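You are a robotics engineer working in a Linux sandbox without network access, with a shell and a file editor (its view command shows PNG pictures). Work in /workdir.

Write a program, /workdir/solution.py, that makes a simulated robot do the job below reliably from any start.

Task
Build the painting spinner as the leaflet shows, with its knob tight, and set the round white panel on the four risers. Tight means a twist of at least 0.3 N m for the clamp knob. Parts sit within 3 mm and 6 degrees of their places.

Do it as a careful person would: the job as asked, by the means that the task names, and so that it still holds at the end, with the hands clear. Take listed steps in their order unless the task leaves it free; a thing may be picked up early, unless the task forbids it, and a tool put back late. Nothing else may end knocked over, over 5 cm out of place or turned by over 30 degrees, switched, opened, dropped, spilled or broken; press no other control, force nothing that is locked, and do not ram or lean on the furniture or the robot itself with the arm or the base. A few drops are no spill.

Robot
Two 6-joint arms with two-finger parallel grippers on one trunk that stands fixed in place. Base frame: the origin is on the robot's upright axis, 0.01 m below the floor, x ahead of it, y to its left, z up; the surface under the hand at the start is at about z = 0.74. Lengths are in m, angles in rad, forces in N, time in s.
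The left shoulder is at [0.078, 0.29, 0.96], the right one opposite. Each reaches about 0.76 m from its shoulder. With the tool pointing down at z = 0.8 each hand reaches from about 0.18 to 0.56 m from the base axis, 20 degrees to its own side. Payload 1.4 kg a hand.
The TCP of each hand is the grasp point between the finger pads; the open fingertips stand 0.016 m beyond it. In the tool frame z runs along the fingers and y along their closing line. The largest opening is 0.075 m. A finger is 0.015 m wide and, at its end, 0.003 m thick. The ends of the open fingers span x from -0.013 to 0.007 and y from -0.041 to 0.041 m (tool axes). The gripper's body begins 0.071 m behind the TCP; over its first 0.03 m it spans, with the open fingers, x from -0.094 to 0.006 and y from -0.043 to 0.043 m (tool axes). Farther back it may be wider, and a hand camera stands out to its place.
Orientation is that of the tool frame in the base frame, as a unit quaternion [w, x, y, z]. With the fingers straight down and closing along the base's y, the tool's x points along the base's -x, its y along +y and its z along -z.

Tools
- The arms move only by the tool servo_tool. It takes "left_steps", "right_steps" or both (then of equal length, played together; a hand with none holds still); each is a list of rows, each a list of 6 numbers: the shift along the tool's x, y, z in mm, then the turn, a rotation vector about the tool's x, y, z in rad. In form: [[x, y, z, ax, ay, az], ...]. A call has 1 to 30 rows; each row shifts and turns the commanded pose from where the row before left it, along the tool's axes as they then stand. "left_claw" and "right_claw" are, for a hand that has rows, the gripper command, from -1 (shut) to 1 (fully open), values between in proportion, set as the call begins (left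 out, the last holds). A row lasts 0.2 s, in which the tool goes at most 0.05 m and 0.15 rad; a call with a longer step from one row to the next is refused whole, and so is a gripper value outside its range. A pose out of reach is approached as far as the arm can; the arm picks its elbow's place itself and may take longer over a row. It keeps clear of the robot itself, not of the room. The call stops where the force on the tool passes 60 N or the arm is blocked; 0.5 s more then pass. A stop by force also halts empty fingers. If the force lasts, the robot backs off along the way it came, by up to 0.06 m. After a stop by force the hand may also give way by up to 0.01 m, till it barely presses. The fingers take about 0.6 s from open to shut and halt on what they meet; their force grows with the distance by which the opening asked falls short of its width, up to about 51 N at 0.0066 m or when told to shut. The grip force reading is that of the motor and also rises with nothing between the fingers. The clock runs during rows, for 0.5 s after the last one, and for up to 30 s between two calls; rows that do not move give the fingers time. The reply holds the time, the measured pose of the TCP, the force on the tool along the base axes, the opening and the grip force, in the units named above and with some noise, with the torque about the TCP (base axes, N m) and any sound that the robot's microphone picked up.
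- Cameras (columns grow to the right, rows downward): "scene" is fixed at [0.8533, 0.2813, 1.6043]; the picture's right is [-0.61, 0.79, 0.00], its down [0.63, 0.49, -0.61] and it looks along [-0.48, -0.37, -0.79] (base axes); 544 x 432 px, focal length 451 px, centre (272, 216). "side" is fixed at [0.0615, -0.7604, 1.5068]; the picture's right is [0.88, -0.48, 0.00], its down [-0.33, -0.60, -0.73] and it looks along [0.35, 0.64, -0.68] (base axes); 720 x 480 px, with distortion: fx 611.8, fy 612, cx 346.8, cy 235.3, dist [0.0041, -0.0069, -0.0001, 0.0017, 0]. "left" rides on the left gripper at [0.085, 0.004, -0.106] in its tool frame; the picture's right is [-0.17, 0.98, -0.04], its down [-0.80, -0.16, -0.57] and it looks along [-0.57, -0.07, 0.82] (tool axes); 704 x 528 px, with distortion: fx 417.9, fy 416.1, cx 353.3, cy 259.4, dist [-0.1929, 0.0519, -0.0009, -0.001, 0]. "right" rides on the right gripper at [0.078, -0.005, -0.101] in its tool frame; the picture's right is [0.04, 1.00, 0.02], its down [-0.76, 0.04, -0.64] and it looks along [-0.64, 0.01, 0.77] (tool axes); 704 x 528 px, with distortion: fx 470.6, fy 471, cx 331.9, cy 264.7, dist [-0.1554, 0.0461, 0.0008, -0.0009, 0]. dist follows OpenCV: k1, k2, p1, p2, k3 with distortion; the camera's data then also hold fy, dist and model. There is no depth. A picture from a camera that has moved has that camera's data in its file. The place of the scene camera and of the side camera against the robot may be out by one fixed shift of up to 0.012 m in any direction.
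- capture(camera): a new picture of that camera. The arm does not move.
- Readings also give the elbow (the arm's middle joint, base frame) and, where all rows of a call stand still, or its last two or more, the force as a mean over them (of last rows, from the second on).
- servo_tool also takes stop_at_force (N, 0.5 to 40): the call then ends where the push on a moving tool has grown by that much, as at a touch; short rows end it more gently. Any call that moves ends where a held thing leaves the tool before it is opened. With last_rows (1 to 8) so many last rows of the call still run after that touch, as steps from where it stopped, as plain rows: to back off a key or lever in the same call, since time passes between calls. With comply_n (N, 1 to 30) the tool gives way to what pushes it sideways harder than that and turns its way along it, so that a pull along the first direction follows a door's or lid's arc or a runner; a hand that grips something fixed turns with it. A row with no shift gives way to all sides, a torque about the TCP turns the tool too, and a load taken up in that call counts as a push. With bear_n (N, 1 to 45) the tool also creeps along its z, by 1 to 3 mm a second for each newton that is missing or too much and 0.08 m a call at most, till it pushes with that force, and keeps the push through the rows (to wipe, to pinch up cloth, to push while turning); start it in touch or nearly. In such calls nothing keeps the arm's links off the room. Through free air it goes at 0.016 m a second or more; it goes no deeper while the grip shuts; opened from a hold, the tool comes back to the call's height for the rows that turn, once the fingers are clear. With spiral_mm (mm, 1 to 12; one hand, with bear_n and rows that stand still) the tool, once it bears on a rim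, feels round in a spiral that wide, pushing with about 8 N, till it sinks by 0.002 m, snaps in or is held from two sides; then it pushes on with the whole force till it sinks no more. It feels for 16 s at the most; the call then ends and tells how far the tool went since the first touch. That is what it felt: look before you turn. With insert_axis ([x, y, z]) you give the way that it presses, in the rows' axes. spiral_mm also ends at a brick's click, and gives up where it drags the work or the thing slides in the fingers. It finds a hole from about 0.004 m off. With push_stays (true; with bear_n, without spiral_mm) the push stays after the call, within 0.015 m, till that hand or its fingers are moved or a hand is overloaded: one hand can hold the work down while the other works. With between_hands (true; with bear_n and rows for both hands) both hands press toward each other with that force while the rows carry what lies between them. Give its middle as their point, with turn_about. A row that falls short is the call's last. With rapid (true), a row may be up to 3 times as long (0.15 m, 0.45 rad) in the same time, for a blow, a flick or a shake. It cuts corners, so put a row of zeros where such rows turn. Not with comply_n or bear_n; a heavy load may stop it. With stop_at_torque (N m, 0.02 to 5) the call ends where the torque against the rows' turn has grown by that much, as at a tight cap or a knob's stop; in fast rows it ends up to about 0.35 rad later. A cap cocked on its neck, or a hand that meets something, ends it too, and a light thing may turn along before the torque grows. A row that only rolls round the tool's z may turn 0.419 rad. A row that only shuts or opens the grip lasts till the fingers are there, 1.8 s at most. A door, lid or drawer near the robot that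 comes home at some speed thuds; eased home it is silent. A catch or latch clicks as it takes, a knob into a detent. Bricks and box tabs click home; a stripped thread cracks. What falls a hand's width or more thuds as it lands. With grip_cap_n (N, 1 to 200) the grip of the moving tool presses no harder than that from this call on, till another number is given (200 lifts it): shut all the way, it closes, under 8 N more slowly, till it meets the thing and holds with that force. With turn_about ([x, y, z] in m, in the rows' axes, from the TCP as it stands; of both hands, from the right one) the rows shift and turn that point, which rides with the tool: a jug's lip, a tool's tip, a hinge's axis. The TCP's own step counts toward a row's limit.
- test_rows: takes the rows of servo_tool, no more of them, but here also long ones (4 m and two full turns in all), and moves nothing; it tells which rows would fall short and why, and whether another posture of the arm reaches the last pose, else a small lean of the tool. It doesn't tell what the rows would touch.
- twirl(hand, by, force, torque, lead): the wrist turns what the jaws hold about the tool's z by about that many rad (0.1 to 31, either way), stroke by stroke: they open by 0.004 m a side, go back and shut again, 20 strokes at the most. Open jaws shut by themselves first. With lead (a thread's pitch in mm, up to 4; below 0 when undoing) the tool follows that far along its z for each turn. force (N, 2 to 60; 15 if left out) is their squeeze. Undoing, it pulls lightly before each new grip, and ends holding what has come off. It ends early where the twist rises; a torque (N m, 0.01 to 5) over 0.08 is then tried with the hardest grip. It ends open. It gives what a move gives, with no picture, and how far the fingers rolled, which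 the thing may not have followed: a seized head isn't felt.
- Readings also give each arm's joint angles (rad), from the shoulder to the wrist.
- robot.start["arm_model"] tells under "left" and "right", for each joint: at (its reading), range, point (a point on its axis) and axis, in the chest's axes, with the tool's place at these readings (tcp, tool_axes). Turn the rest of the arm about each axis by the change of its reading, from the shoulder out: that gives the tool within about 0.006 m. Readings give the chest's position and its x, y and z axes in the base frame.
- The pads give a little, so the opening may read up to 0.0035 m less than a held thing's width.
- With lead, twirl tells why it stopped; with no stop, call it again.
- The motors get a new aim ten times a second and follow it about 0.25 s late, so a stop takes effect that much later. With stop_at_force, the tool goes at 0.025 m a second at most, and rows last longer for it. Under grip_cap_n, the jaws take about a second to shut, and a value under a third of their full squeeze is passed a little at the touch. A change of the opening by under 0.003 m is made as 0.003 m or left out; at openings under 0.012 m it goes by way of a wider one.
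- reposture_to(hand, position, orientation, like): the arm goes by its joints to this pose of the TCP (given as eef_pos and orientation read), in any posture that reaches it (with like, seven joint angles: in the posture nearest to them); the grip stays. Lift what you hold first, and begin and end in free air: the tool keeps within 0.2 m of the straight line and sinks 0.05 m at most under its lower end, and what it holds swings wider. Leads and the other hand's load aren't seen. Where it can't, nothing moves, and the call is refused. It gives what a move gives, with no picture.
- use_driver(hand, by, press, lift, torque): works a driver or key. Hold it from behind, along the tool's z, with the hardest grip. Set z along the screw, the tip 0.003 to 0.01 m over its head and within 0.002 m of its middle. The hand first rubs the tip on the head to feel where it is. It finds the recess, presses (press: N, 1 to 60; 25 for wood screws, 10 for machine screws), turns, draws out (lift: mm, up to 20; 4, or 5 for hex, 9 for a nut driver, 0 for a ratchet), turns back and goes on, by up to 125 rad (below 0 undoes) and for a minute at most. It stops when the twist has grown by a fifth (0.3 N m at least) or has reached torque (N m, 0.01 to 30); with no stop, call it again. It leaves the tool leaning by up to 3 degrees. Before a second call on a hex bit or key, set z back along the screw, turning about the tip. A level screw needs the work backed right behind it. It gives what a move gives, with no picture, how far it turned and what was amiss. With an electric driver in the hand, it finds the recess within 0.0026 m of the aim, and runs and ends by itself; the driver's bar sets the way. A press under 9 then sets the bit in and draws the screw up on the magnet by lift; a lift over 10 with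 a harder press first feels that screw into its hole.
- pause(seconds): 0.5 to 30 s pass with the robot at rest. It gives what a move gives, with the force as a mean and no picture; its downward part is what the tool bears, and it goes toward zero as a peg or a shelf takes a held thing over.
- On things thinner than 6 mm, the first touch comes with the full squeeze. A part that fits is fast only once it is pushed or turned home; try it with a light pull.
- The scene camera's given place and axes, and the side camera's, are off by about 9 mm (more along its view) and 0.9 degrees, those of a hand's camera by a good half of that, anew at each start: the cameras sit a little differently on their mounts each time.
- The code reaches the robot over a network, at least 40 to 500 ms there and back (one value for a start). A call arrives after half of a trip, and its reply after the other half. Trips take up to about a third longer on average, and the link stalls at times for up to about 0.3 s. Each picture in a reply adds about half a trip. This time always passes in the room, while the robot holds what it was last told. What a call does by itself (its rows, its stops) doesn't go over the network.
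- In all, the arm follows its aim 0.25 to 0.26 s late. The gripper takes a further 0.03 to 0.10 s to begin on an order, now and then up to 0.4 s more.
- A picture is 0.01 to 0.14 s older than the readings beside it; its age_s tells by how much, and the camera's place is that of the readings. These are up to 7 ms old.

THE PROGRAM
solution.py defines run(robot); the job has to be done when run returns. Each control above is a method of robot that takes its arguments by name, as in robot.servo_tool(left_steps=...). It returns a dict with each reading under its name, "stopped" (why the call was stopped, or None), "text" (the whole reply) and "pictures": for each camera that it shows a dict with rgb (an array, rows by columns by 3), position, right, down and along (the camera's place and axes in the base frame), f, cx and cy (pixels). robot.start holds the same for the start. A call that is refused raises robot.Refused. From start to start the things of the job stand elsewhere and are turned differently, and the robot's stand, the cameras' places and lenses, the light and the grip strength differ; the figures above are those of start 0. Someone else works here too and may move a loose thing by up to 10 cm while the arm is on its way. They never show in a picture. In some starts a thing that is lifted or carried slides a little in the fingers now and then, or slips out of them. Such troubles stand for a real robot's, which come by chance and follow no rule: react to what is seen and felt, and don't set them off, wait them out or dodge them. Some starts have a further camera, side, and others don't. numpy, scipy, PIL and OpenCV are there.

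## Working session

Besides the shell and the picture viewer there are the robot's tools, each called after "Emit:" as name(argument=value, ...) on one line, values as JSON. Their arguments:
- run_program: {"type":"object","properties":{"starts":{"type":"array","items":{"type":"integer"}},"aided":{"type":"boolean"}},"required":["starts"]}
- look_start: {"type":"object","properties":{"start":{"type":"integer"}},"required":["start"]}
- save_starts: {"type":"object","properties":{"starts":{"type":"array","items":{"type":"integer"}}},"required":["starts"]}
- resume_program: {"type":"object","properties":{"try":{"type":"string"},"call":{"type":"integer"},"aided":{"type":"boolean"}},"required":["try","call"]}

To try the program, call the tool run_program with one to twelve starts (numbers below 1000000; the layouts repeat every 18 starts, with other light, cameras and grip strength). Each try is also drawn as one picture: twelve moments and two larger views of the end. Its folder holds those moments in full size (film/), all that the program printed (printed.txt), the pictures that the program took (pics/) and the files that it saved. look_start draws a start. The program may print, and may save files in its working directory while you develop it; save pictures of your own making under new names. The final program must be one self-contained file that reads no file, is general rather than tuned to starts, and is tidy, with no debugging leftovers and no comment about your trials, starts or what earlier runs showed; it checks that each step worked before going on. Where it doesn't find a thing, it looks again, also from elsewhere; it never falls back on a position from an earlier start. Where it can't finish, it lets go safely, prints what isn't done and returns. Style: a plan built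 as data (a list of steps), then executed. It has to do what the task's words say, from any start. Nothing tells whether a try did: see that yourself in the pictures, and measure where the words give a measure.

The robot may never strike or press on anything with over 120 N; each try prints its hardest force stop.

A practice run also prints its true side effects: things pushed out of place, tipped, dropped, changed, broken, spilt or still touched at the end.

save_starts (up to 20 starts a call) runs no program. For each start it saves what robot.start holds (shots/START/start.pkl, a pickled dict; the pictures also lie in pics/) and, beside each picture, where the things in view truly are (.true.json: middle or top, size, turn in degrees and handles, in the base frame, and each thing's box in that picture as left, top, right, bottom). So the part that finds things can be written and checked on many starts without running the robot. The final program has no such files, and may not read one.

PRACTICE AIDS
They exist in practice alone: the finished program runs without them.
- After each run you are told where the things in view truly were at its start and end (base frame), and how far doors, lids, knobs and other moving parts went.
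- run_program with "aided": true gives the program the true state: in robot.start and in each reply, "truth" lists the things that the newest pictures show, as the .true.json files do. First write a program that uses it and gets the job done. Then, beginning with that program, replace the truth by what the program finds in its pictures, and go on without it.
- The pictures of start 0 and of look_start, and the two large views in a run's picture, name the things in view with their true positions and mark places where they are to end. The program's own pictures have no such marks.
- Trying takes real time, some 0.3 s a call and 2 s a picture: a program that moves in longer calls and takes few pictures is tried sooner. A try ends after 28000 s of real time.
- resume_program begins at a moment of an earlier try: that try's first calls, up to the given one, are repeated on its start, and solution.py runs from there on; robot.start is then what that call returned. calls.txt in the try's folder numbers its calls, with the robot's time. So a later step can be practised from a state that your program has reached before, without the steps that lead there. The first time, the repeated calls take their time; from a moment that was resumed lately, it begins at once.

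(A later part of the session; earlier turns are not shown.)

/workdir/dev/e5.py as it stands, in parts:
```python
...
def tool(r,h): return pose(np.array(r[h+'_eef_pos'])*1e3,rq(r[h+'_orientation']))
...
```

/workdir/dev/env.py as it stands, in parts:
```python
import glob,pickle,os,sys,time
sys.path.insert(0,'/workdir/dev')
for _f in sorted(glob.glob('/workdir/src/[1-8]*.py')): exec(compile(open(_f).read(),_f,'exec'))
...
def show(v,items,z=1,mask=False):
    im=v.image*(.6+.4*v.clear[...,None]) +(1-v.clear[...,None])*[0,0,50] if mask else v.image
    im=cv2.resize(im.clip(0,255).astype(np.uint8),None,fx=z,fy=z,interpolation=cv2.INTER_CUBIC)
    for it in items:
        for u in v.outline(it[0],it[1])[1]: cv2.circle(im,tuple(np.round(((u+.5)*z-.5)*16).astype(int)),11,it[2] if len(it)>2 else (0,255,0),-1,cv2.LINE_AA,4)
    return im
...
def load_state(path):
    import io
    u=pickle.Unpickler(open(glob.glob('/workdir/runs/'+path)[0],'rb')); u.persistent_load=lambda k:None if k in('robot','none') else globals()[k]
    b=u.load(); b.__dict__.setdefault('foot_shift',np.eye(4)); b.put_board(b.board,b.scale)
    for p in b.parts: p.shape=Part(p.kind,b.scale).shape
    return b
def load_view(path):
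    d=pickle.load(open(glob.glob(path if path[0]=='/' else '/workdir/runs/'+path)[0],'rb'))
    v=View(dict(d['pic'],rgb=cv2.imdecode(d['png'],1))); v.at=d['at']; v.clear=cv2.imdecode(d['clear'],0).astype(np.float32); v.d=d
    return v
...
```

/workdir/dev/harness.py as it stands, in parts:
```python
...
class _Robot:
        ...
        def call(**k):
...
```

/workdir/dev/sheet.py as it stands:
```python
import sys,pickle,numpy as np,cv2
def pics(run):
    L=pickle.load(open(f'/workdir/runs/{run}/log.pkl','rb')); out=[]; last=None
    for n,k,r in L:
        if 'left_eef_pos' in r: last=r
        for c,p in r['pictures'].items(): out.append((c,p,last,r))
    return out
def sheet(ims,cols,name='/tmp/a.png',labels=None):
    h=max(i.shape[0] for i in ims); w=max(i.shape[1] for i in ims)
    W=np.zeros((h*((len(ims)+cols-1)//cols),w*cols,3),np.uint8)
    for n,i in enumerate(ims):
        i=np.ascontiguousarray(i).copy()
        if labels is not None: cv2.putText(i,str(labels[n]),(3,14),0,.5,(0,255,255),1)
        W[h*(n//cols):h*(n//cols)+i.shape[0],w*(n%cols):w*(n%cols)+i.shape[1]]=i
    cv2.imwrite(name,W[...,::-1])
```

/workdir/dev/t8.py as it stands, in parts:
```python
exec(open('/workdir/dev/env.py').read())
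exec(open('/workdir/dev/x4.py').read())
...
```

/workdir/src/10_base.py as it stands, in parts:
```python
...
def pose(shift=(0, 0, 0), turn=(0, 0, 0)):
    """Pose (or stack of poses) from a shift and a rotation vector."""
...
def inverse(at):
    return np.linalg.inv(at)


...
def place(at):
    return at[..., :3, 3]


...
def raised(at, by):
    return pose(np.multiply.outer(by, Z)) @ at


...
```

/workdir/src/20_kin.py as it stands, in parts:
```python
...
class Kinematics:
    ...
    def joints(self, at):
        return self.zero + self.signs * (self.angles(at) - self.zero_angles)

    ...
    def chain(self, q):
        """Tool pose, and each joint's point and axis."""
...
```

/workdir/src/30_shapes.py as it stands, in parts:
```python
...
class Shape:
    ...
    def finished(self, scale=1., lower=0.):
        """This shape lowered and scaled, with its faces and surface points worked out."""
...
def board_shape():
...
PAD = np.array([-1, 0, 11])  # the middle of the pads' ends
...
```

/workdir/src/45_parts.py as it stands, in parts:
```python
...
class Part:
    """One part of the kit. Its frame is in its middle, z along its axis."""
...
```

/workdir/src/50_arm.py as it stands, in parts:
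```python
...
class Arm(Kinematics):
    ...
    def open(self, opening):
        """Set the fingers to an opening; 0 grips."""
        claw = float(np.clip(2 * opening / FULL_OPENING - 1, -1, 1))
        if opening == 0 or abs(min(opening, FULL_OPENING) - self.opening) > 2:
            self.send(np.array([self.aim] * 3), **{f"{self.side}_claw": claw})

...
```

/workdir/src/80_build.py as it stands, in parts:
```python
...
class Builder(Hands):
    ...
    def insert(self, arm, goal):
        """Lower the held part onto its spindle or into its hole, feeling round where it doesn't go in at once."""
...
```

```bash
cd /workdir && grep -v " view \|  spot" runs/017_start2/trace.txt | cut -c1-260 | head -70
```

```text
41 t66 fit#1 confirm foot sc 0.67 n1489 [ 535.2 -139.3  800.2] tilt 0.1 [-0.    0.04  0.05  0.   -0.   -0.06]
41 t66 fit#2 confirm riser sc 0.63 n482 [ 421.6 -284.4  786.6] tilt 0.0 [-0.95 -0.16 -0.12 -0.   -0.   -0.05]
41 t66 fit#3 confirm riser sc 0.63 n511 [ 475.6 -283.   786.5] tilt 0.0 [-0.77 -0.33 -0.18 -0.   -0.   -0.03]
41 t66 fit#4 confirm riser sc 0.66 n501 [ 529.4 -281.5  786.5] tilt 0.0 [-0.76 -0.42 -0.19 -0.   -0.   -0.03]
41 t66 fit#5 confirm riser sc 0.70 n486 [ 583.1 -279.9  786.6] tilt 0.0 [-0.79 -0.42 -0.12 -0.   -0.   -0.07]
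41 t66 fit#6 confirm washer sc 0.46 n503 [486.2 133.5 773. ] tilt 0.0 [-2.23  0.21 -0.05 -0.    0.   -0.02]
41 t66 fit#7 found panel sc 0.71 n183 [ 528.7 -453.8  817.5] tilt 0.0
41 t66 fit#8 found clamp knob sc 0.50 n420 [ 342.2 -125.9  750.3] tilt 0.0
41 t66 fit#9 found drip shield sc 0.73 n918 [630.4 256.9 763. ] tilt 0.0
41 t66 fit#10 found ball bearing sc 0.60 n586 [355.8 183.2 763.7] tilt 0.0
41 t66 fit#11 found spinner arm sc 0.65 n1614 [530.1  76.4 763.9] tilt 179.8
41 t66 fit#12 found spinner arm sc 0.68 n1665 [531.9  -1.7 764. ] tilt 0.1
41 t66 fit#13 found hub sc 0.40 n1789 [505.  261.7 787.8] tilt 0.1
41 t66 fit#14 found spacer collar sc 0.63 n580 [665.1 124.3 765.7] tilt 0.0
41 t66 CHECKPOINT find the parts wall 87 cpu 38
41 t66 take spacer collar left 3.94 lean 48.00 48.00
45 t102 fit#15 confirm spacer collar sc 0.41 n118 [663.7 125.1 765.7] tilt 0.0 [-1.44  0.88 -0.02  0.    0.    0.  ]
52 t112 gripped 26.00 27.06 [-0.5  -0.55  0.43 -0.   -0.   -0.01]
54 t113 fit#16 held spacer collar sc 0.43 n72 [663.8 127.  784.2] tilt 2.7 [ 0.82 -0.27 -0.56  0.    2.46 -0.  ] [0.45]
58 t120 fit#17 held spacer collar sc 0.65 n76 [ 538.3 -142.3  876.1] tilt 1.5 [-2.17  0.02  3.62  0.03 -1.96 -0.03] [0.65]
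58 t120 spinner 0.62 78 [ 1.25 -1.56  0.   -0.01  0.02 -0.01] hu(495 262 784 y-108 t0)
66 t129 hover [-0.61  1.84 64.78] 63.60 co(527 -138 847 y170 t0)
67 t130   sink 60.32 [ 0.36  0.17 64.02] [ 2.2 -0.8  0.4]
68 t132   sink 55.32 [-0.01  0.06 61.7 ] [-3.8  3.3  9.3]
68 t132 blocked [-0.01  0.06 61.7 ] co(528 -139 847 y170 t1) hu(495 262 784 y-108 t0)
71 t137 fit#18 held spacer collar sc 0.66 n76 [ 538.3 -141.8  869.6] tilt 0.7 [-1.66 -0.04  2.64 -0.14 -0.11  0.16] [0.68]
71 t137 spinner 0.61 97 [ 0.4  -0.2   0.04 -0.05 -0.03 -1.61] hu(495 262 784 y-108 t0)
75 t142 hover [ 0.17  0.04 66.7 ] 63.60 co(528 -141 852 y170 t1)
76 t143   sink 61.67 [-0.25  0.92 61.74] [ 0.1 -0.8  0.9]
77 t144   sink 58.33 [-0.14  0.93 60.26] [-2.6  3.   5.3]
78 t145   sink 55.83 [-0.83  0.22 59.43] [-6.1  5.1  7.2]
79 t146   sink 53.33 [-0.63  0.43 59.15] [-4.2  3.9 11.5]
81 t152   sink 39.35 [ 5.4  -7.46 56.76] [-4.4  4.9 10.5]
86 t162 spinner 0.10 8 [ 1.56 -0.05  0.01  0.    0.    0.  ] hu(495 262 784 y-108 t0)
86 t162 fit#19 seated spacer collar sc 0.00 n0 [ 535.2 -139.3  788.2] tilt 0.0 [0. 0. 0. 0. 0. 0.] ['co(537 -148 785 y171 t0)']
93 t176 spinner 0.05 1147 [ 3.45 -3.07  0.01  0.01 -0.02  0.01] hu(495 262 784 y-108 t0)
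93 t176 fit#20 seated spacer collar sc -0.01 n301 [ 535.1 -139.2  819.8] tilt 0.3 [-0.12  0.11 31.64 -0.17 -0.22 -0.  ] ['co(537 -148 785 y171 t0)']
93 t176 TROUBLE put the spacer collar on the spindle the spacer collar doesn't sit in its place ['fit_part', 'check_seated']
93 t176 CHECKPOINT trouble wall 173 cpu 41
101 t191 fit#21 confirm foot sc 0.54 n911 [ 546.  -149.3  800.3] tilt 0.2 [ 10.81 -10.02   0.11   0.    -0.     0.  ]
101 t191 foot [ 10.74 -10.52   0.  ]
101 t191 spinner 0.55 911 [-0.05 -0.14  0.12  0.06 -0.03 -0.13] hu(495 262 784 y-108 t0)
107 t201 fit#22 found spacer collar sc 0.53 n103 [401.5  38.1 770.7] tilt 28.5
107 t201 fetch spacer collar inf 1.78
107 t201 take spacer collar left 1.78 lean 20.49 8.00
111 t215 fit#23 confirm spacer collar sc 0.05 n102 [395.3  38.9 770.7] tilt 28.5 [-6.17  0.83 -0.   -0.   -0.    0.  ]
111 t215 TROUBLE put the spacer collar on the spindle the spacer collar is not where it was ['fit_part', 'fetch', 'set_aside', 'take', 'reach_for', 'refresh', 'refresh']
111 t215 CHECKPOINT trouble wall 200 cpu 46
119 t230 fit#24 confirm foot sc 0.54 n909 [ 546.1 -149.   800.4] tilt 0.2 [ 0.04  0.36  0.07  0.   -0.   -0.  ]
119 t230 foot [ 10.79 -10.15   0.  ]
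119 t230 spinner 0.55 909 [-0.05 -0.07  0.07  0.03 -0.03  0.01] hu(495 262 784 y-108 t0)
127 t246 fit#25 found spacer collar sc 0.50 n172 [508.6 -80.4 773.1] tilt 41.4
127 t246 fetch spacer collar inf 4.73
127 t246 take spacer collar right 4.73 lean 4.79 40.00
131 t259 fit#26 confirm spacer collar sc 0.08 n117 [503.9 -74.8 773.1] tilt 41.4 [-4.73  5.61 -0.    0.    0.    0.  ]
131 t259 TROUBLE put the spacer collar on the spindle the spacer collar is not where it was ['fit_part', 'fetch', 'set_aside', 'take', 'reach_for', 'refresh', 'refresh']
131 t259 CHECKPOINT trouble wall 230 cpu 51
140 t275 fit#27 confirm foot sc 0.53 n910 [ 546.1 -149.3  800.4] tilt 0.2 [ 0.03 -0.35  0.06  0.   -0.    0.  ]
140 t275 foot [ 10.8  -10.52   0.  ]
140 t275 spinner 0.54 911 [-0.04 -0.07  0.07  0.01 -0.01  0.29] hu(495 262 784 y-108 t0)
146 t285 fit#28 found spacer collar sc 0.57 n94 [701.2 -93.6 757.4] tilt 43.1
146 t285 fetch spacer collar inf inf
146 t285 TROUBLE put the spacer collar on the spindle there is no way to take the spacer collar ['fit_part', 'fetch', 'make_way']
146 t285 CHECKPOINT trouble wall 250 cpu 55
153 t300 fit#29 confirm foot sc 0.54 n910 [ 545.9 -149.2  800.5] tilt 0.3 [-0.2   0.08  0.07  0.   -0.   -0.  ]
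153 t300 foot [ 10.61 -10.43   0.  ]
153 t300 spinner 0.54 911 [-0.04 -0.1   0.08  0.01 -0.01  0.33] hu(495 262 784 y-108 t0)
153 t300 fetch spacer collar inf inf
153 t300 TROUBLE put the spacer collar on the spindle there is no way to take the spacer collar ['fit_part', 'fetch', 'make_way']
153 t300 CHECKPOINT trouble wall 260 cpu 56
```

```bash
cd /workdir && grep -v " view \|  spot" runs/017_start13/trace.txt | cut -c1-220 | tail -n +15 | head -130
```

```text
41 t69 CHECKPOINT find the parts wall 98 cpu 48
41 t69 take spacer collar left 2.03 lean 32.01 32.00
44 t104 fit#15 confirm spacer collar sc 0.62 n117 [433.5 269.7 757.8] tilt 0.0 [-0.02 -0.11 -0.03  0.   -0.   -0.  ]
49 t111 gripped 25.30 26.77 [-0.24 -0.66 -0.15 -0.    0.    0.  ]
51 t113 fit#16 held spacer collar sc 0.64 n74 [435.6 273.3 780.4] tilt 0.7 [-2.53 -0.2   1.89 -0.22  0.42  0.14] [0.64]
54 t121 fit#17 held spacer collar sc 0.62 n73 [515.1 -69.  861.8] tilt 0.4 [-1.17 -0.29  1.79 -0.    0.01  0.  ] [0.62]
54 t121 spinner 0.50 111 [ 0.19 -0.34  0.02 -0.06 -0.05 -2.08] hu(483 322 775 y159 t0)
58 t126 hover [-0.03 -0.11 64.02] 62.22 co(508 -73 838 y125 t1)
59 t127   sink 59.38 [ 0.46 -1.71 61.94] [-1.9  1.9  1.1]
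60 t128   sink 54.47 [ 1.83 -3.09 61.56] [-0.6  1.4  4.1]
61 t130   sink 49.93 [ 3.98 -4.95 60.31] [-2.5  1.7 11.9]
61 t130 blocked [ 3.98 -4.95 60.31] co(513 -77 838 y125 t2) hu(483 322 775 y159 t0)
64 t135 fit#18 held spacer collar sc 0.65 n72 [514.3 -72.9 858.6] tilt 0.3 [-1.01 -0.25  1.5  -0.04  0.11  0.02] [0.65]
64 t135 spinner 0.56 111 [ 0.02 -0.09  0.01 -0.07 -0.04  2.35] hu(483 322 775 y159 t0)
66 t138 hover [-0.36  0.11 66.7 ] 62.22 co(510 -73 842 y125 t1)
67 t139   sink 61.55 [-1.12  0.94 60.72] [-1.3  0.6  3.1]
68 t140   sink 57.86 [-1.31  0.74 59.72] [-3.   2.3  3.1]
69 t141   sink 55.16 [-1.6   1.05 59.02] [-3.2  2.6  6.2]
70 t142   sink 52.66 [-2.66  1.06 52.93] [-0.1  0.7  0.1]
71 t144   sink 38.67 [-1.95  1.71 39.34] [-1.2  1.1  0.4]
72 t146   sink 24.67 [-2.93  0.32 25.63] [-1.   1.2 -0.2]
73 t147   sink 10.67 [-2.03  1.58 12.36] [0.  0.4 0.7]
74 t149   sink -1.20 [-2.31  0.69 -0.16] [-5.2  4.2  4.6]
77 t153 spinner 0.59 195 [-0.15  0.25 -0.01 -0.03 -0.05 -1.56] hu(483 322 775 y159 t0)
77 t153 fit#19 seated spacer collar sc 0.65 n78 [513.4 -69.7 779.4] tilt 0.4 [ 0.01  0.02 -0.39 -0.33 -0.23  0.  ] ['co(508 -71 776 y125 t0)']
77 t153 CHECKPOINT put the spacer collar on the spindle wall 161 cpu 50
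77 t153 take ball bearing right 2.70 lean 32.00 32.00
82 t168 fit#20 confirm ball bearing sc 0.56 n220 [369.8 193.5 755.6] tilt 0.0 [ 0.42 -0.27 -0.02 -0.    0.   -0.  ]
86 t174 gripped 35.10 36.18 [-0.3  -0.67 -0.66  0.01 -0.   -0.  ]
88 t176 fit#21 held ball bearing sc 0.62 n180 [369.2 191.9 772.8] tilt 1.5 [-1.28  0.13  0.89 -0.04  0.49  0.03] [0.61]
91 t182 fit#22 held ball bearing sc 0.63 n180 [512.6 -66.8 859.5] tilt 0.7 [-0.69  0.07  0.99 -0.16 -0.01  0.1 ] [0.63]
91 t182 spinner 0.63 298 [-0.01 -0.07  0.02  0.05 -0.06  0.06] hu(483 322 775 y159 t0)
93 t185 hover [-0.25  0.01 51.88] 46.91 be(508 -71 842 y-102 t0)
94 t186   sink 46.58 [ 0.51 -0.12 47.39] [ 1.6  1.2 -0.6]
95 t187   sink 41.58 [-0.13 -0.44 42.99] [-0.2  0.8  0. ]
96 t188   sink 39.08 [ 0.4  -0.36 40.6 ] [0.8 0.6 0.5]
97 t190   sink 25.09 [ 0.09 -0.44 25.11] [-1.5 -1.3  0.3]
98 t191   sink 11.09 [-0.05  0.29 12.49] [0.  0.7 0.6]
99 t193   sink -0.90 [ 0.11 -0.17 -0.42] [-0.9 -0.8 -1.2]
102 t196 spinner 0.62 409 [ 0.23 -0.28  0.02  0.1  -0.02  1.77] hu(483 322 775 y159 t0)
102 t196 fit#23 seated ball bearing sc 0.68 n192 [513.5 -70.1 793.3] tilt 0.3 [ 0.07 -0.36  0.13 -0.08  0.24 -0.  ] ['be(508 -71 790 y-103 t0)']
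102 t196 CHECKPOINT put the ball bearing on the collar wall 196 cpu 53
102 t196 take drip shield left 2.20 lean 32.01 32.00
108 t208 fit#24 confirm drip shield sc 0.68 n180 [528.5 242.3 754.8] tilt 0.1 [-1.09 -0.05 -0.02  0.   -0.   -0.03]
113 t215 gripped 52.50 53.31 [-1.45  0.99 -0.33  0.    0.    0.01]
115 t216 fit#25 held drip shield sc 0.67 n137 [529.8 240.  775.4] tilt 0.8 [-1.58 -0.29  1.2  -0.21  0.22  0.13] [0.67]
118 t222 fit#26 held drip shield sc 0.60 n137 [516.3 -68.  862.3] tilt 0.2 [-0.74 -0.22  1.15 -0.03  0.    0.02] [0.6]
118 t222 spinner 0.63 252 [ 0.41 -1.21  0.06 -0.01 -0.01 -1.62] hu(483 322 775 y159 t0)
120 t225 hover [-0.29 -0.31 39.37] 35.42 sh(508 -73 839 y158 t0)
121 t226   sink 34.38 [ 0.39 -0.05 35.32] [ 1.3 -0.2  3.9]
122 t227   sink 29.38 [-0.1  -0.45 33.62] [-0.7  1.9  8.3]
122 t227 blocked [-0.1  -0.45 33.62] sh(509 -73 834 y158 t1) hu(483 322 775 y159 t0)
124 t233   sink 15.39 [-0.38  1.51 16.77] [0.1 0.9 0.1]
125 t234   sink 1.39 [-0.25  1.24  2.16] [-0.5  0.5  0.4]
126 t235   sink -1.11 [-0.05  1.36  0.68] [-0.6  1.6  6.7]
129 t239 spinner 0.55 228 [ 0.67 -0.62  0.04 -0.02 -0.01 -1.82] hu(483 322 775 y159 t0)
129 t239 fit#27 seated drip shield sc 0.70 n149 [513.6 -69.6 804.3] tilt 0.3 [ 0.15  0.12  0.6  -0.25 -0.21 -0.  ] ['sh(509 -71 800 y158 t0)']
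129 t239 CHECKPOINT put the drip shield on the bearing wall 232 cpu 55
129 t239 take hub left 2.40 lean 40.05 40.00
133 t248 fit#28 confirm hub sc 0.40 n354 [487.5 323.7 779.6] tilt 0.1 [-0.8  -0.08 -0.07  0.   -0.    0.01]
137 t254 gripped 49.10 49.78 [ 0.96 -0.21  1.16 -0.   -0.    0.  ]
139 t255 fit#29 held hub sc 0.30 n237 [484.4 323.1 799. ] tilt 0.3 [ 0.25 -0.21 -0.64  0.51 -0.33 -0.28] [0.3]
140 t258 ODD [('stopped', 'stopped in row 7 (left hand): the held thing left the tool; the commanded pose is now the measured one'), ('stopped in row 7 (left hand)', 'the held thing left the tool; the commanded pose is n
140 t258 HALT time_s: 258.0left_eef_pos: [0.5023, 0.2335, 0.8329]left_orientation: [0.261, -0.369, 0.881, 0.144]left_ft_force: [-0.9, -0.5, 0.4]left_moment: [0.0, 0.0, 0.0]left_width: 0.0left_grasp_force: 42.3left_joint 
140 t258 TROUBLE put the hub on the spindle the left arm stopped short: stopped in row 7 (left hand): the held thing left the tool; the commanded pose is now the measured one ['fit_part', 'insert', 'travel', 'swing', 'sw
140 t258 CHECKPOINT trouble wall 246 cpu 56
150 t274 fit#30 confirm foot sc 0.71 n768 [513.6 -70.5 791.6] tilt 0.1 [ 0.2  -0.79  0.06 -0.   -0.   -0.01]
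150 t274 foot [ 0.24 -0.84  0.  ]
150 t274 spinner 0.71 1379 [ 0.15 -0.09  0.04  0.06  0.06  3.58] hu(478 286 775 y152 t0)
158 t291 fit#31 found hub sc 0.43 n1072 [482.9 288.2 779.8] tilt 0.0
158 t291 take hub left 3.05 lean 40.01 40.00
162 t308 fit#32 confirm hub sc 0.43 n355 [483.6 288.  779.7] tilt 0.1 [ 0.68 -0.13 -0.1   0.    0.    0.  ]
166 t314 gripped 49.10 49.78 [ 0.52 -1.11  0.82 -0.01 -0.   -0.  ]
168 t315 fit#33 held hub sc 0.36 n238 [483.3 288.5 798.6] tilt 0.9 [-1.37 -0.4   2.42  0.05  0.27 -0.17] [0.36]
171 t322 fit#34 held hub sc 0.36 n243 [510.1 -69.1 883.7] tilt 0.7 [-1.32 -0.24  2.05 -0.05 -0.26  0.02] [0.36]
171 t322 spinner 0.60 81 [ 0.91  0.43  0.04 -0.04 -0.02 -0.08] hu(503 -70 880 y70 t1)
178 t331 hover [-0.22  0.47 27.49] 25.85 hu(509 -71 860 y70 t0)
179 t332   sink 22.89 [-0.23 -0.63 26.29] [ 0.2  0.7 -0.7]
180 t333   sink 17.89 [-0.6  -0.51 22.57] [-2.7  1.6  3.2]
181 t334   sink 15.39 [-0.68 -0.01 21.26] [-4.4  3.1  5. ]
182 t336   sink 1.36 [-0.75  0.17  3.92] [-1.6  0.9 -2.2]
183 t337   sink -2.05 [-1.13 -0.42  1.39] [-1.9  0.2 -2.2]
187 t341 spinner 0.49 308 [-0.02  0.61 -0.07 -0.01 -0.    0.34] hu(508 -71 835 y70 t0)
187 t341 fit#35 seated hub sc 0.51 n308 [514.  -70.1 837.8] tilt 0.2 [ 0.41  0.41 -0.36 -0.12 -0.12 -0.06] ['hu(508 -71 835 y70 t0)']
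187 t341 CHECKPOINT put the hub on the spindle wall 317 cpu 70
187 t341 take spinner arm right 3.43 lean 24.04 24.00
192 t354 fit#36 confirm spinner arm sc 0.70 n267 [470.   83.8 756.1] tilt 0.0 [-0.31  0.32 -0.05  0.    0.   -0.  ]
197 t362 gripped 22.30 22.97 [-2.33 -1.19 -1.15  0.    0.   -0.  ]
199 t364 fit#37 held spinner arm sc 0.26 n178 [468.3  85.4 775.3] tilt 0.1 [ 0.19 -1.15 -0.93  0.06 -0.3   0.85] [0.06]
202 t370 fit#38 held spinner arm sc 0.24 n187 [514.6 -72.  896.4] tilt 0.4 [-0.16 -0.72  0.73  0.1   0.02  0.55] [0.23]
202 t370 spinner 0.49 44 [-0.53  0.54  0.01 -0.01 -0.01 -0.27] hu(508 -71 835 y70 t0)
202 t370 TROUBLE lay an arm in the hub, notch up the spinner is not as expected ['fit_part', 'insert', 'sight_spinner']
202 t370 CHECKPOINT trouble wall 340 cpu 71
211 t387 fit#39 confirm foot sc 0.69 n681 [513.6 -70.8 791.7] tilt 0.1 [-0.05 -0.33  0.16  0.   -0.   -0.01]
211 t387 foot [ 0.21 -1.19  0.  ]
211 t387 spinner 0.45 1128 [-0.41  0.19  0.16  0.   -0.03  0.04] hu(508 -71 835 y70 t0)
211 t387 take spinner arm right 0.38 lean 24.22 24.23
214 t396 fit#40 held spinner arm sc 0.18 n190 [513.  -75.8 895.3] tilt 0.8 [ 0.11  0.16 -0.53 -0.06  0.14 -0.14] [0.25]
214 t396 spinner 0.47 47 [-0.43  0.46  0.01 -0.   -0.   -0.38] hu(508 -71 835 y70 t0)
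214 t396 TROUBLE lay an arm in the hub, notch up the spinner is not as expected ['fit_part', 'insert', 'sight_spinner']
214 t396 CHECKPOINT trouble wall 368 cpu 73
222 t412 fit#41 confirm foot sc 0.67 n680 [513.7 -70.6 791.8] tilt 0.1 [ 0.07  0.25  0.07 -0.   -0.   -0.  ]
222 t412 foot [ 0.27 -0.93  0.  ]
222 t412 spinner 0.41 1131 [-0.27  0.09  0.12  0.   -0.04  0.08] hu(508 -71 835 y70 t0)
222 t412 take spinner arm right 0.42 lean 24.22 24.23
225 t422 fit#42 held spinner arm sc 0.18 n197 [516.2 -73.4 896.2] tilt 0.6 [-0.64  0.09  0.31 -0.07 -0.12 -0.17] [0.17]
225 t422 spinner 0.49 60 [-0.26  1.59 -0.01  0.   -0.   -0.28] hu(508 -71 835 y70 t0)
227 t425 hover [ 0.59  0.31 26.5 ] 22.97 ar(510 -65 871 y-110 t4) ar(505 125 752 y178 t180)
228 t426   sink 21.64 [ 1.31  2.85 25.28] [-2.7 -1.5  3.9]
229 t427   sink 16.64 [ 2.93  3.79 23.88] [-1.2 -1.6  6.9]
229 t427 blocked [ 2.93  3.79 23.88] ar(513 -61 871 y-109 t3) ar(505 125 752 y178 t180) hu(509 -70 835 y70 t0)
232 t432 fit#43 held spinner arm sc 0.17 n190 [512.2 -67.2 890.9] tilt 0.7 [ 0.08  0.13 -0.44 -0.    0.12 -0.17] [0.27]
232 t432 spinner 0.47 65 [-0.79  0.94  0.03 -0.01 -0.01  0.03] hu(508 -71 835 y70 t0)
234 t435 hover [ 0.25 -0.28 28.17] 22.97 ar(512 -67 872 y-110 t4) ar(505 125 752 y178 t180)
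235 t436   sink 22.81 [ 1.47  0.18 25.76] [-0.4  0.2  2.3]
236 t438   sink 17.81 [ 3.66  3.98 23.73] [ 0.  -1.1  6.4]
237 t439   sink 12.81 [ 5.18  5.59 21.72] [-2.3 -1.6  8.8]
237 t439 blocked [ 5.18  5.59 21.72] ar(517 -60 871 y-110 t2) ar(505 125 752 y178 t180) hu(509 -70 835 y70 t1)
240 t444 fit#44 held spinner arm sc 0.31 n157 [515.1 -73.4 892.1] tilt 2.8 [ 4.82 -0.77 -1.28  0.13  3.19  0.5 ] [0.31]
240 t444 spinner 0.54 51 [-0.61  0.5   0.01 -0.   -0.01 -0.78] hu(508 -71 835 y70 t0)
242 t447 hover [ 0.01 -0.25 28.28] 22.97 ar(508 -62 874 y-110 t1) ar(505 125 752 y178 t180)
243 t448   sink 22.89 [ 0.85  0.39 24.48] [-2.1 -0.4 -1.9]
244 t449   sink 17.89 [ 2.25  3.2  22.94] [ 0.3 -1.3  5. ]
245 t451   sink 12.89 [ 3.39  5.21 20.92] [-1.  -2.3  9.1]
245 t451 blocked [ 3.39  5.21 20.92] ar(513 -56 871 y-110 t2) ar(505 125 752 y178 t180) hu(509 -70 835 y70 t1)
248 t456 fit#45 held spinner arm sc 0.32 n158 [511.6 -67.3 895.8] tilt 1.1 [ 0.33  0.03 -0.37  0.    0.03 -0.02] [0.12]
248 t456 spinner 0.51 70 [-0.49  0.54  0.02 -0.   -0.01  0.11] hu(508 -71 835 y70 t0)
250 t459 hover [-0.05  0.18 27.05] 22.97 ar(511 -64 873 y-110 t1) ar(505 125 752 y178 t180)
251 t460   sink 22.03 [ 0.67  0.87 23.93] [-1.2 -0.2 -0.1]
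252 t461   sink 17.03 [ 2.38  2.31 22.42] [-2.1 -1.1  6.1]
```

```bash
cd /workdir && cat dev/fits.py; ls runs/017_start13/views | tr '\n' ' '; cat > dev/v.py <<'E'
"""v.py RUN call... : full views with the believed parts drawn -> /tmp/a.png"""
import sys; sys.path.insert(0,'/workdir/dev')
exec(open('/workdir/dev/env.py').read())
K={k.name:k for k in list(globals().values()) if isinstance(k,Kind)}
ims=[]
for c in sys.argv[2:]:
    plain=c.endswith('p'); c=int(c.rstrip('p'))
    v=load_view('%s/views/%04d.pkl'%(sys.argv[1],c)); s=v.d['scale']; items=[(board_shape().finished(s),v.d['board'])]
    for n,at,held in v.d['parts']:
        if held: at=v.at@inverse(v.d['lens'])@inverse(v.d['grip'])
        if at is not None: items.append((Part(K[n],s).shape,at,(255,0,0) if held else (0,255,0)))
    im=show(v,[] if plain else items)[::-1,::-1].copy(); cv2.putText(im,str(c),(5,20),0,.7,(255,255,0),2); ims.append(im)
while len(ims)%2 and len(ims)>1: ims.append(0*ims[0])
cv2.imwrite('/tmp/a.png',np.vstack([np.hstack(ims[i:i+2]) for i in range(0,len(ims),2)])[...,::-1])
E
OMP_NUM_THREADS=1 python dev/v.py 017_start13 199 202 171 54
```

```text
import sys,glob,cv2
from sheet import sheet
fs=sorted(glob.glob(glob.glob(f'/workdir/runs/{sys.argv[1]}*')[0]+'/fits/*.jpg'))
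if len(sys.argv)>2:
    want=set()
    for a in sys.argv[2:]:
        x=[int(t) for t in a.split('-')]; want|=set(range(x[0],x[-1]+1))
    fs=[f for f in fs if int(f[-7:-4]) in want]
sheet([cv2.imread(f)[...,::-1] for f in fs],min(6,len(fs)))
0006.pkl 0008.pkl 0010.pkl 0012.pkl 0014.pkl 0016.pkl 0018.pkl 0020.pkl 0023.pkl 0025.pkl 0027.pkl 0029.pkl 0031.pkl 0033.pkl 0035.pkl 0037.pkl 0039.pkl 0041.pkl 0044.pkl 0051.pkl 0054.pkl 0064.pkl 0077.pkl 0082.pkl 0088.pkl 0091.pkl 0102.pkl 0108.pkl 0115.pkl 0118.pkl 0129.pkl 0133.pkl 0139.pkl 0146.pkl 0148.pkl 0150.pkl 0154.pkl 0156.pkl 0158.pkl 0162.pkl 0168.pkl 0171.pkl 0187.pkl 0192.pkl 0199.pkl 0202.pkl 0207.pkl 0209.pkl 0211.pkl 0214.pkl 0218.pkl 0220.pkl 0222.pkl 0225.pkl 0232.pkl 0240.pkl 0248.pkl 0256.pkl 0260.pkl 0262.pkl 0264.pkl 0267.pkl 0271.pkl 0273.pkl 0275.pkl 0278.pkl 0282.pkl 0284.pkl 0286.pkl 0290.pkl 
```

View /tmp/a.png

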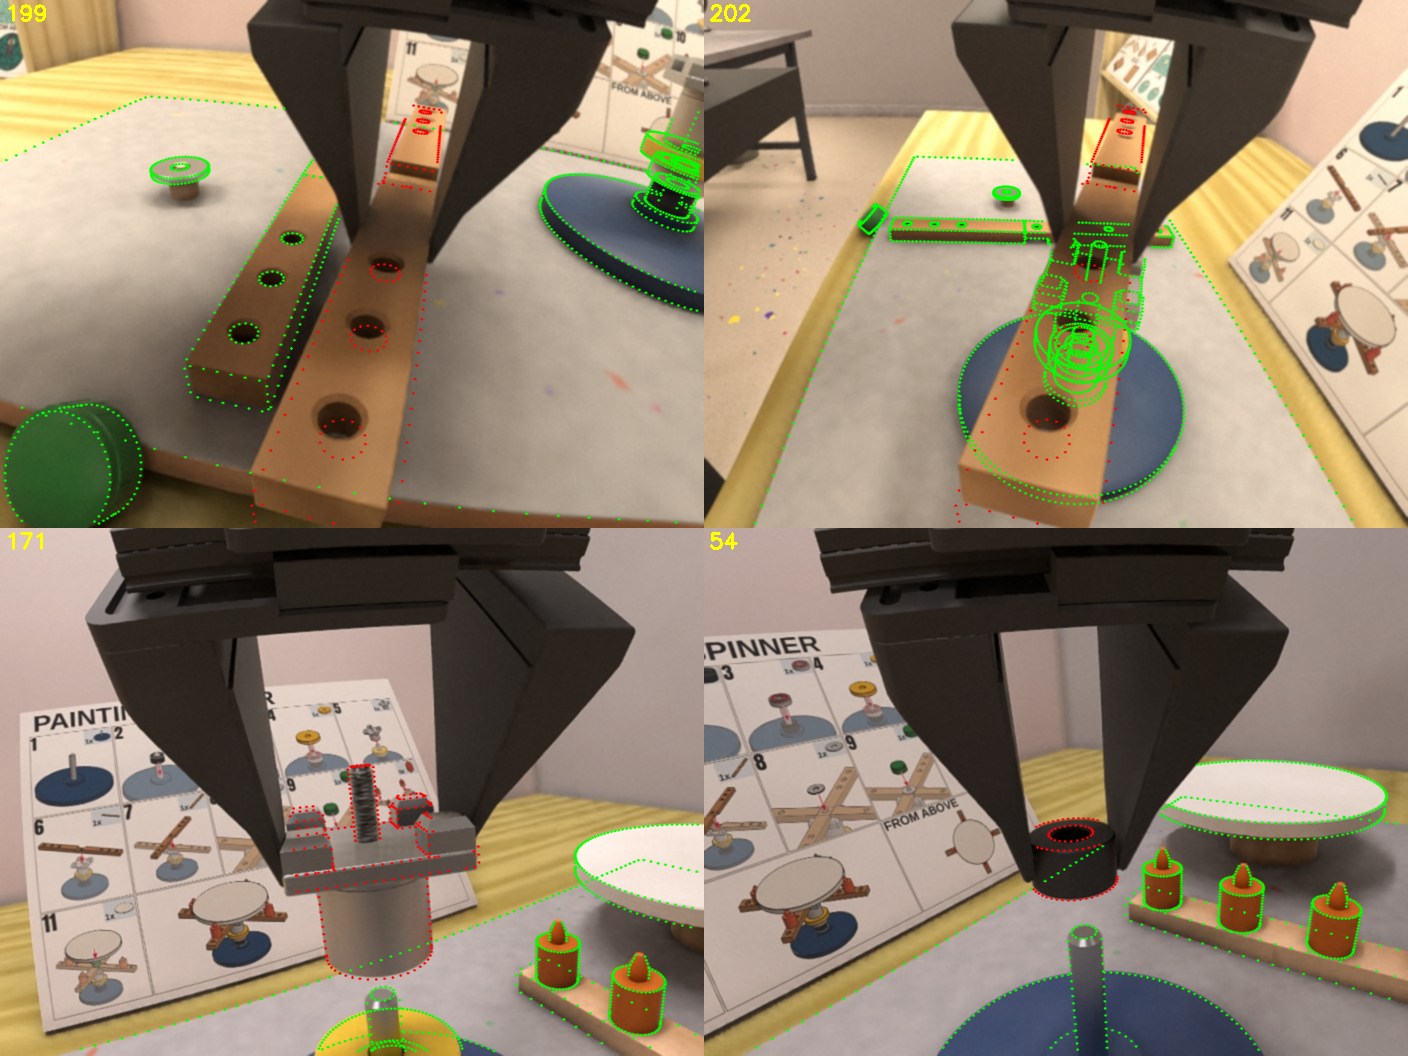

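```bash
cd /workdir && cat > /tmp/k.py <<'E'
exec(open('/workdir/dev/env.py').read())
data=[('017_start13',64,'left',[3.98,-4.95,10.4],[-2.5,1.7,11.9]),('017_start13',64,'left',[1.83,-3.09,7.1],[-.6,1.4,4.1]),('017_start13',64,'left',[-1.6,1.05,3.86],[-3.2,2.6,6.2]),('017_start2',71,'left',[0,0,6.4],[-3.8,3.3,9.3]),('017_start2',71,'left',[5.4,-7.46,17.4],[-4.4,4.9,10.5]),('017_start13',232,'right',[5.18,5.59,8.9],[-2.3,-1.6,8.8])]
for run,c,side,d,F in data:
    b=load_state(run+'/states/41.pkl'); a=b.arms[side=='left']; v=pickle.load(open(f'runs/{run}/views/{c:04d}.pkl','rb'))
    q=a.joints(raised(v['read'],-20)); tool,pts,ax=a.chain(q); J=np.cross(ax,place(tool@pose(PAD))-pts).T/1000
    print(side,d,[ (J@np.diag(1/np.array(K))@J.T@F*1000).round(1) for K in ([80,80,80,10,10,10],[80,80,80,40,10,10],[80,80,80,20,10,10])])
E
OMP_NUM_THREADS=1 python /tmp/k.py; head -c 600 runs/017_start2/calls.txt; ls runs/017_start2
```

```text
left [3.98, -4.95, 10.4] [array([ 21.2, -22. ,  62.3]), array([ 15.6, -17.6,  59.5]), array([ 17.5, -19.1,  60.5])]
left [1.83, -3.09, 7.1] [array([ 9.5, -1.7, 20.1]), array([ 8.6, -1. , 19.6]), array([ 8.9, -1.2, 19.8])]
left [-1.6, 1.05, 3.86] [array([-2. , -0.2, 21.6]), array([ 3.6, -4.6, 24.4]), array([ 1.7, -3.1, 23.4])]
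left [0, 0, 6.4] [array([ 15.8, -17.2,  58.3]), array([ 11.4, -13.1,  53.8]), array([ 12.9, -14.5,  55.3])]
left [5.4, -7.46, 17.4] [array([ 19.1, -11.5,  61.1]), array([16.1, -8.7, 58.1]), array([17.1, -9.7, 59.1])]
right [5.18, 5.59, 8.9] [array([ 1.5,  1.4, 26.6]), array([ 7.5,  3.6, 27.6]), array([ 5.5,  2.9, 27.2])]
1 0.1 s capture
2 0.9 s capture
3 3.5 s servo_tool
4 5.9 s servo_tool
5 8.1 s servo_tool
6 8.2 s capture
7 10.6 s servo_tool
8 10.8 s capture
9 14.5 s servo_tool
10 14.7 s capture
11 17.8 s servo_tool
12 17.9 s capture
13 21.9 s servo_tool
14 22.1 s capture
15 25.2 s servo_tool
16 25.4 s capture
17 28.4 s servo_tool
18 28.5 s capture
19 30.7 s servo_tool
20 30.9 s capture
21 34.0 s servo_tool
22 37.1 s servo_tool
23 37.3 s capture
24 40.4 s servo_tool
25 40.5 s capture
26 45.3 s servo_tool
27 45.5 s capture
28 48.7 s servo_tool
29 48.9 s capture
30 51.4 s servo_tool
31 51.6 s capture
32 54.0 scalls.txt
film
film.png
fits
pics
printed.txt
solution.py
states
trace.txt
views
```

```bash
cd /workdir && grep "  spot" runs/017_start2/trace.txt | cut -c1-120; grep "  spot" runs/017_start13/trace.txt | cut -c1-120; cat dev/t6.py
```

```text
41 t66   spot panel [ 531. -454.  821.] 0.35 (0.71, 183)
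41 t66   spot clamp knob [ 344. -123.  757.] 0.41 (0.5, 420)
41 t66   spot drip shield [629. 258. 766.] 0.78 (0.73, 918)
41 t66   spot ball bearing [356. 183. 768.] 0.79 (0.6, 586)
41 t66   spot spinner arm [530.  78. 770.] 0.73 (0.65, 1614)
41 t66   spot spinner arm [532.  -3. 770.] 0.68 (0.68, 1665)
41 t66   spot hub [506. 260. 794.] 0.47 (0.4, 1789)
41 t66   spot hub [359. 178. 778.] 0.41 (0.09, 681)
41 t66   spot hub [308. 272. 794.] 0.35 (0.19, 274)
41 t66   spot hub [640. 120. 778.] 0.28 (0.06, 1212)
41 t66   spot hub [307. 305. 778.] 0.26 (0.2, 280)
41 t66   spot spacer collar [672. 124. 756.] 0.73 (0.63, 580)
107 t201   spot spacer collar [ 350. -150.  756.] 0.58 (0.33, 68)
107 t201   spot spacer collar [408.  41. 772.] 0.31 (0.53, 103)
107 t201   spot spacer collar [715. -85. 772.] 0.31 (0.4, 100)
107 t201   spot spacer collar [530.  54. 772.] 0.24 (0.33, 128)
107 t201   spot spacer collar [538. -93. 772.] 0.21 (0.1, 284)
127 t246   spot spacer collar [496. -89. 772.] 0.33 (0.5, 172)
127 t246   spot spacer collar [341. 153. 772.] 0.33 (0.35, 110)
127 t246   spot spacer collar [ 343. -105.  756.] 0.28 (0.31, 264)
127 t246   spot spacer collar [714. -67. 772.] 0.28 (0.46, 79)
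127 t246   spot spacer collar [ 470. -134.  772.] 0.26 (0.42, 183)
146 t285   spot spacer collar [ 350. -144.  772.] 0.57 (0.32, 118)
146 t285   spot spacer collar [483. 136. 756.] 0.49 (0.38, 217)
146 t285   spot spacer collar [402.  47. 772.] 0.25 (0.6, 67)
146 t285   spot spacer collar [715. -82. 772.] 0.25 (0.57, 94)
146 t285   spot spacer collar [ 541. -303.  756.] 0.23 (0.0, 0)
41 t69   spot panel [ 524. -342.  812.] 0.45 (0.68, 413)
41 t69   spot clamp knob [339. 165. 749.] 0.50 (0.46, 453)
41 t69   spot drip shield [528. 243. 758.] 0.64 (0.69, 871)
41 t69   spot ball bearing [370. 194. 760.] 0.83 (0.62, 1115)
41 t69   spot spinner arm [512. 126. 761.] 0.82 (0.7, 1644)
41 t69   spot spinner arm [471.  83. 761.] 0.69 (0.72, 1613)
41 t69   spot hub [491. 319. 786.] 0.34 (0.43, 1906)
41 t69   spot hub [417. 262. 771.] 0.28 (0.07, 1690)
41 t69   spot hub [361. 191. 771.] 0.27 (0.14, 924)
41 t69   spot hub [311. 325. 786.] 0.22 (0.12, 719)
41 t69   spot hub [483. 166. 786.] 0.19 (0.1, 1277)
41 t69   spot spacer collar [435. 270. 748.] 0.77 (0.67, 587)
158 t291   spot hub [481. 287. 786.] 0.40 (0.43, 1072)
158 t291   spot hub [681.  58. 786.] 0.33 (0.4, 401)
158 t291   spot hub [571.  86. 771.] 0.26 (0.24, 530)
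158 t291   spot hub [630. 147. 771.] 0.23 (0.14, 319)
158 t291   spot hub [493.  22. 771.] 0.22 (0.21, 381)
exec(open('/workdir/dev/env.py').read())
L=[]; ims=[]; lab=[]
def trace(*a): L.append('%s'%(a[-1] and a[-1][0]))
def trace_view(b,v,f,g): S.append(f.score)
def trace_fit(tag,vs,p,f): L.append(vs[0])
for s in [int(x) for x in sys.argv[2:]] or SURVEYS:
    S=[]; b,vs,T,sc=survey_of(s,redo=True); o='%2d %.2f %.2f'%(s,min(S[:18]),min(S[18:])); t0=time.time()
    f=Part(FOOT,b.scale); f.at=raised(b.board,f.height/2); f.lost=False; b.parts=[f]
    for k in(RISER,RISER,RISER,RISER,WASHER,PANEL,KNOB,SHIELD,BEARING,ARM,ARM,HUB,COLLAR):
        p=Part(k,b.scale); ts=[t for t in T if t['name'].endswith(k.name) and not t.get('used')]; t=ts[0]; b.parts.append(p); L.clear()
        if k in(RISER,WASHER): p.at=pose(t['p']); p.lost=False
        elif b.spot(p,vs):
            t=min(ts,key=lambda t:norm(t['p']-place(p.at))); e=norm(t['p']-place(p.at)); ti=tilt(p.at)/DEG; v=L.pop()
            if k.reversible: ti=min(ti,180-ti)
            o+=' %s[%s]%.0f'%(k.name[-4:],','.join(x[2:] for x in L),e)
            if abs(ti-t['tilt'])>2 or 3<ti<177 or e>4: o+=' T%.0f/%d'%(ti,t['tilt']); ims.append(zoom(v,[(p.shape,p.at)],place(p.at),max(40,p.shape.size),200)); lab.append(s)
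        else: o+=' %s MISS %s'%(k.name,L)
        t['used']=1
    print(o,'%.0fs'%(time.time()-t0),flush=True)
sheet(ims,7,sys.argv[1],lab)
```

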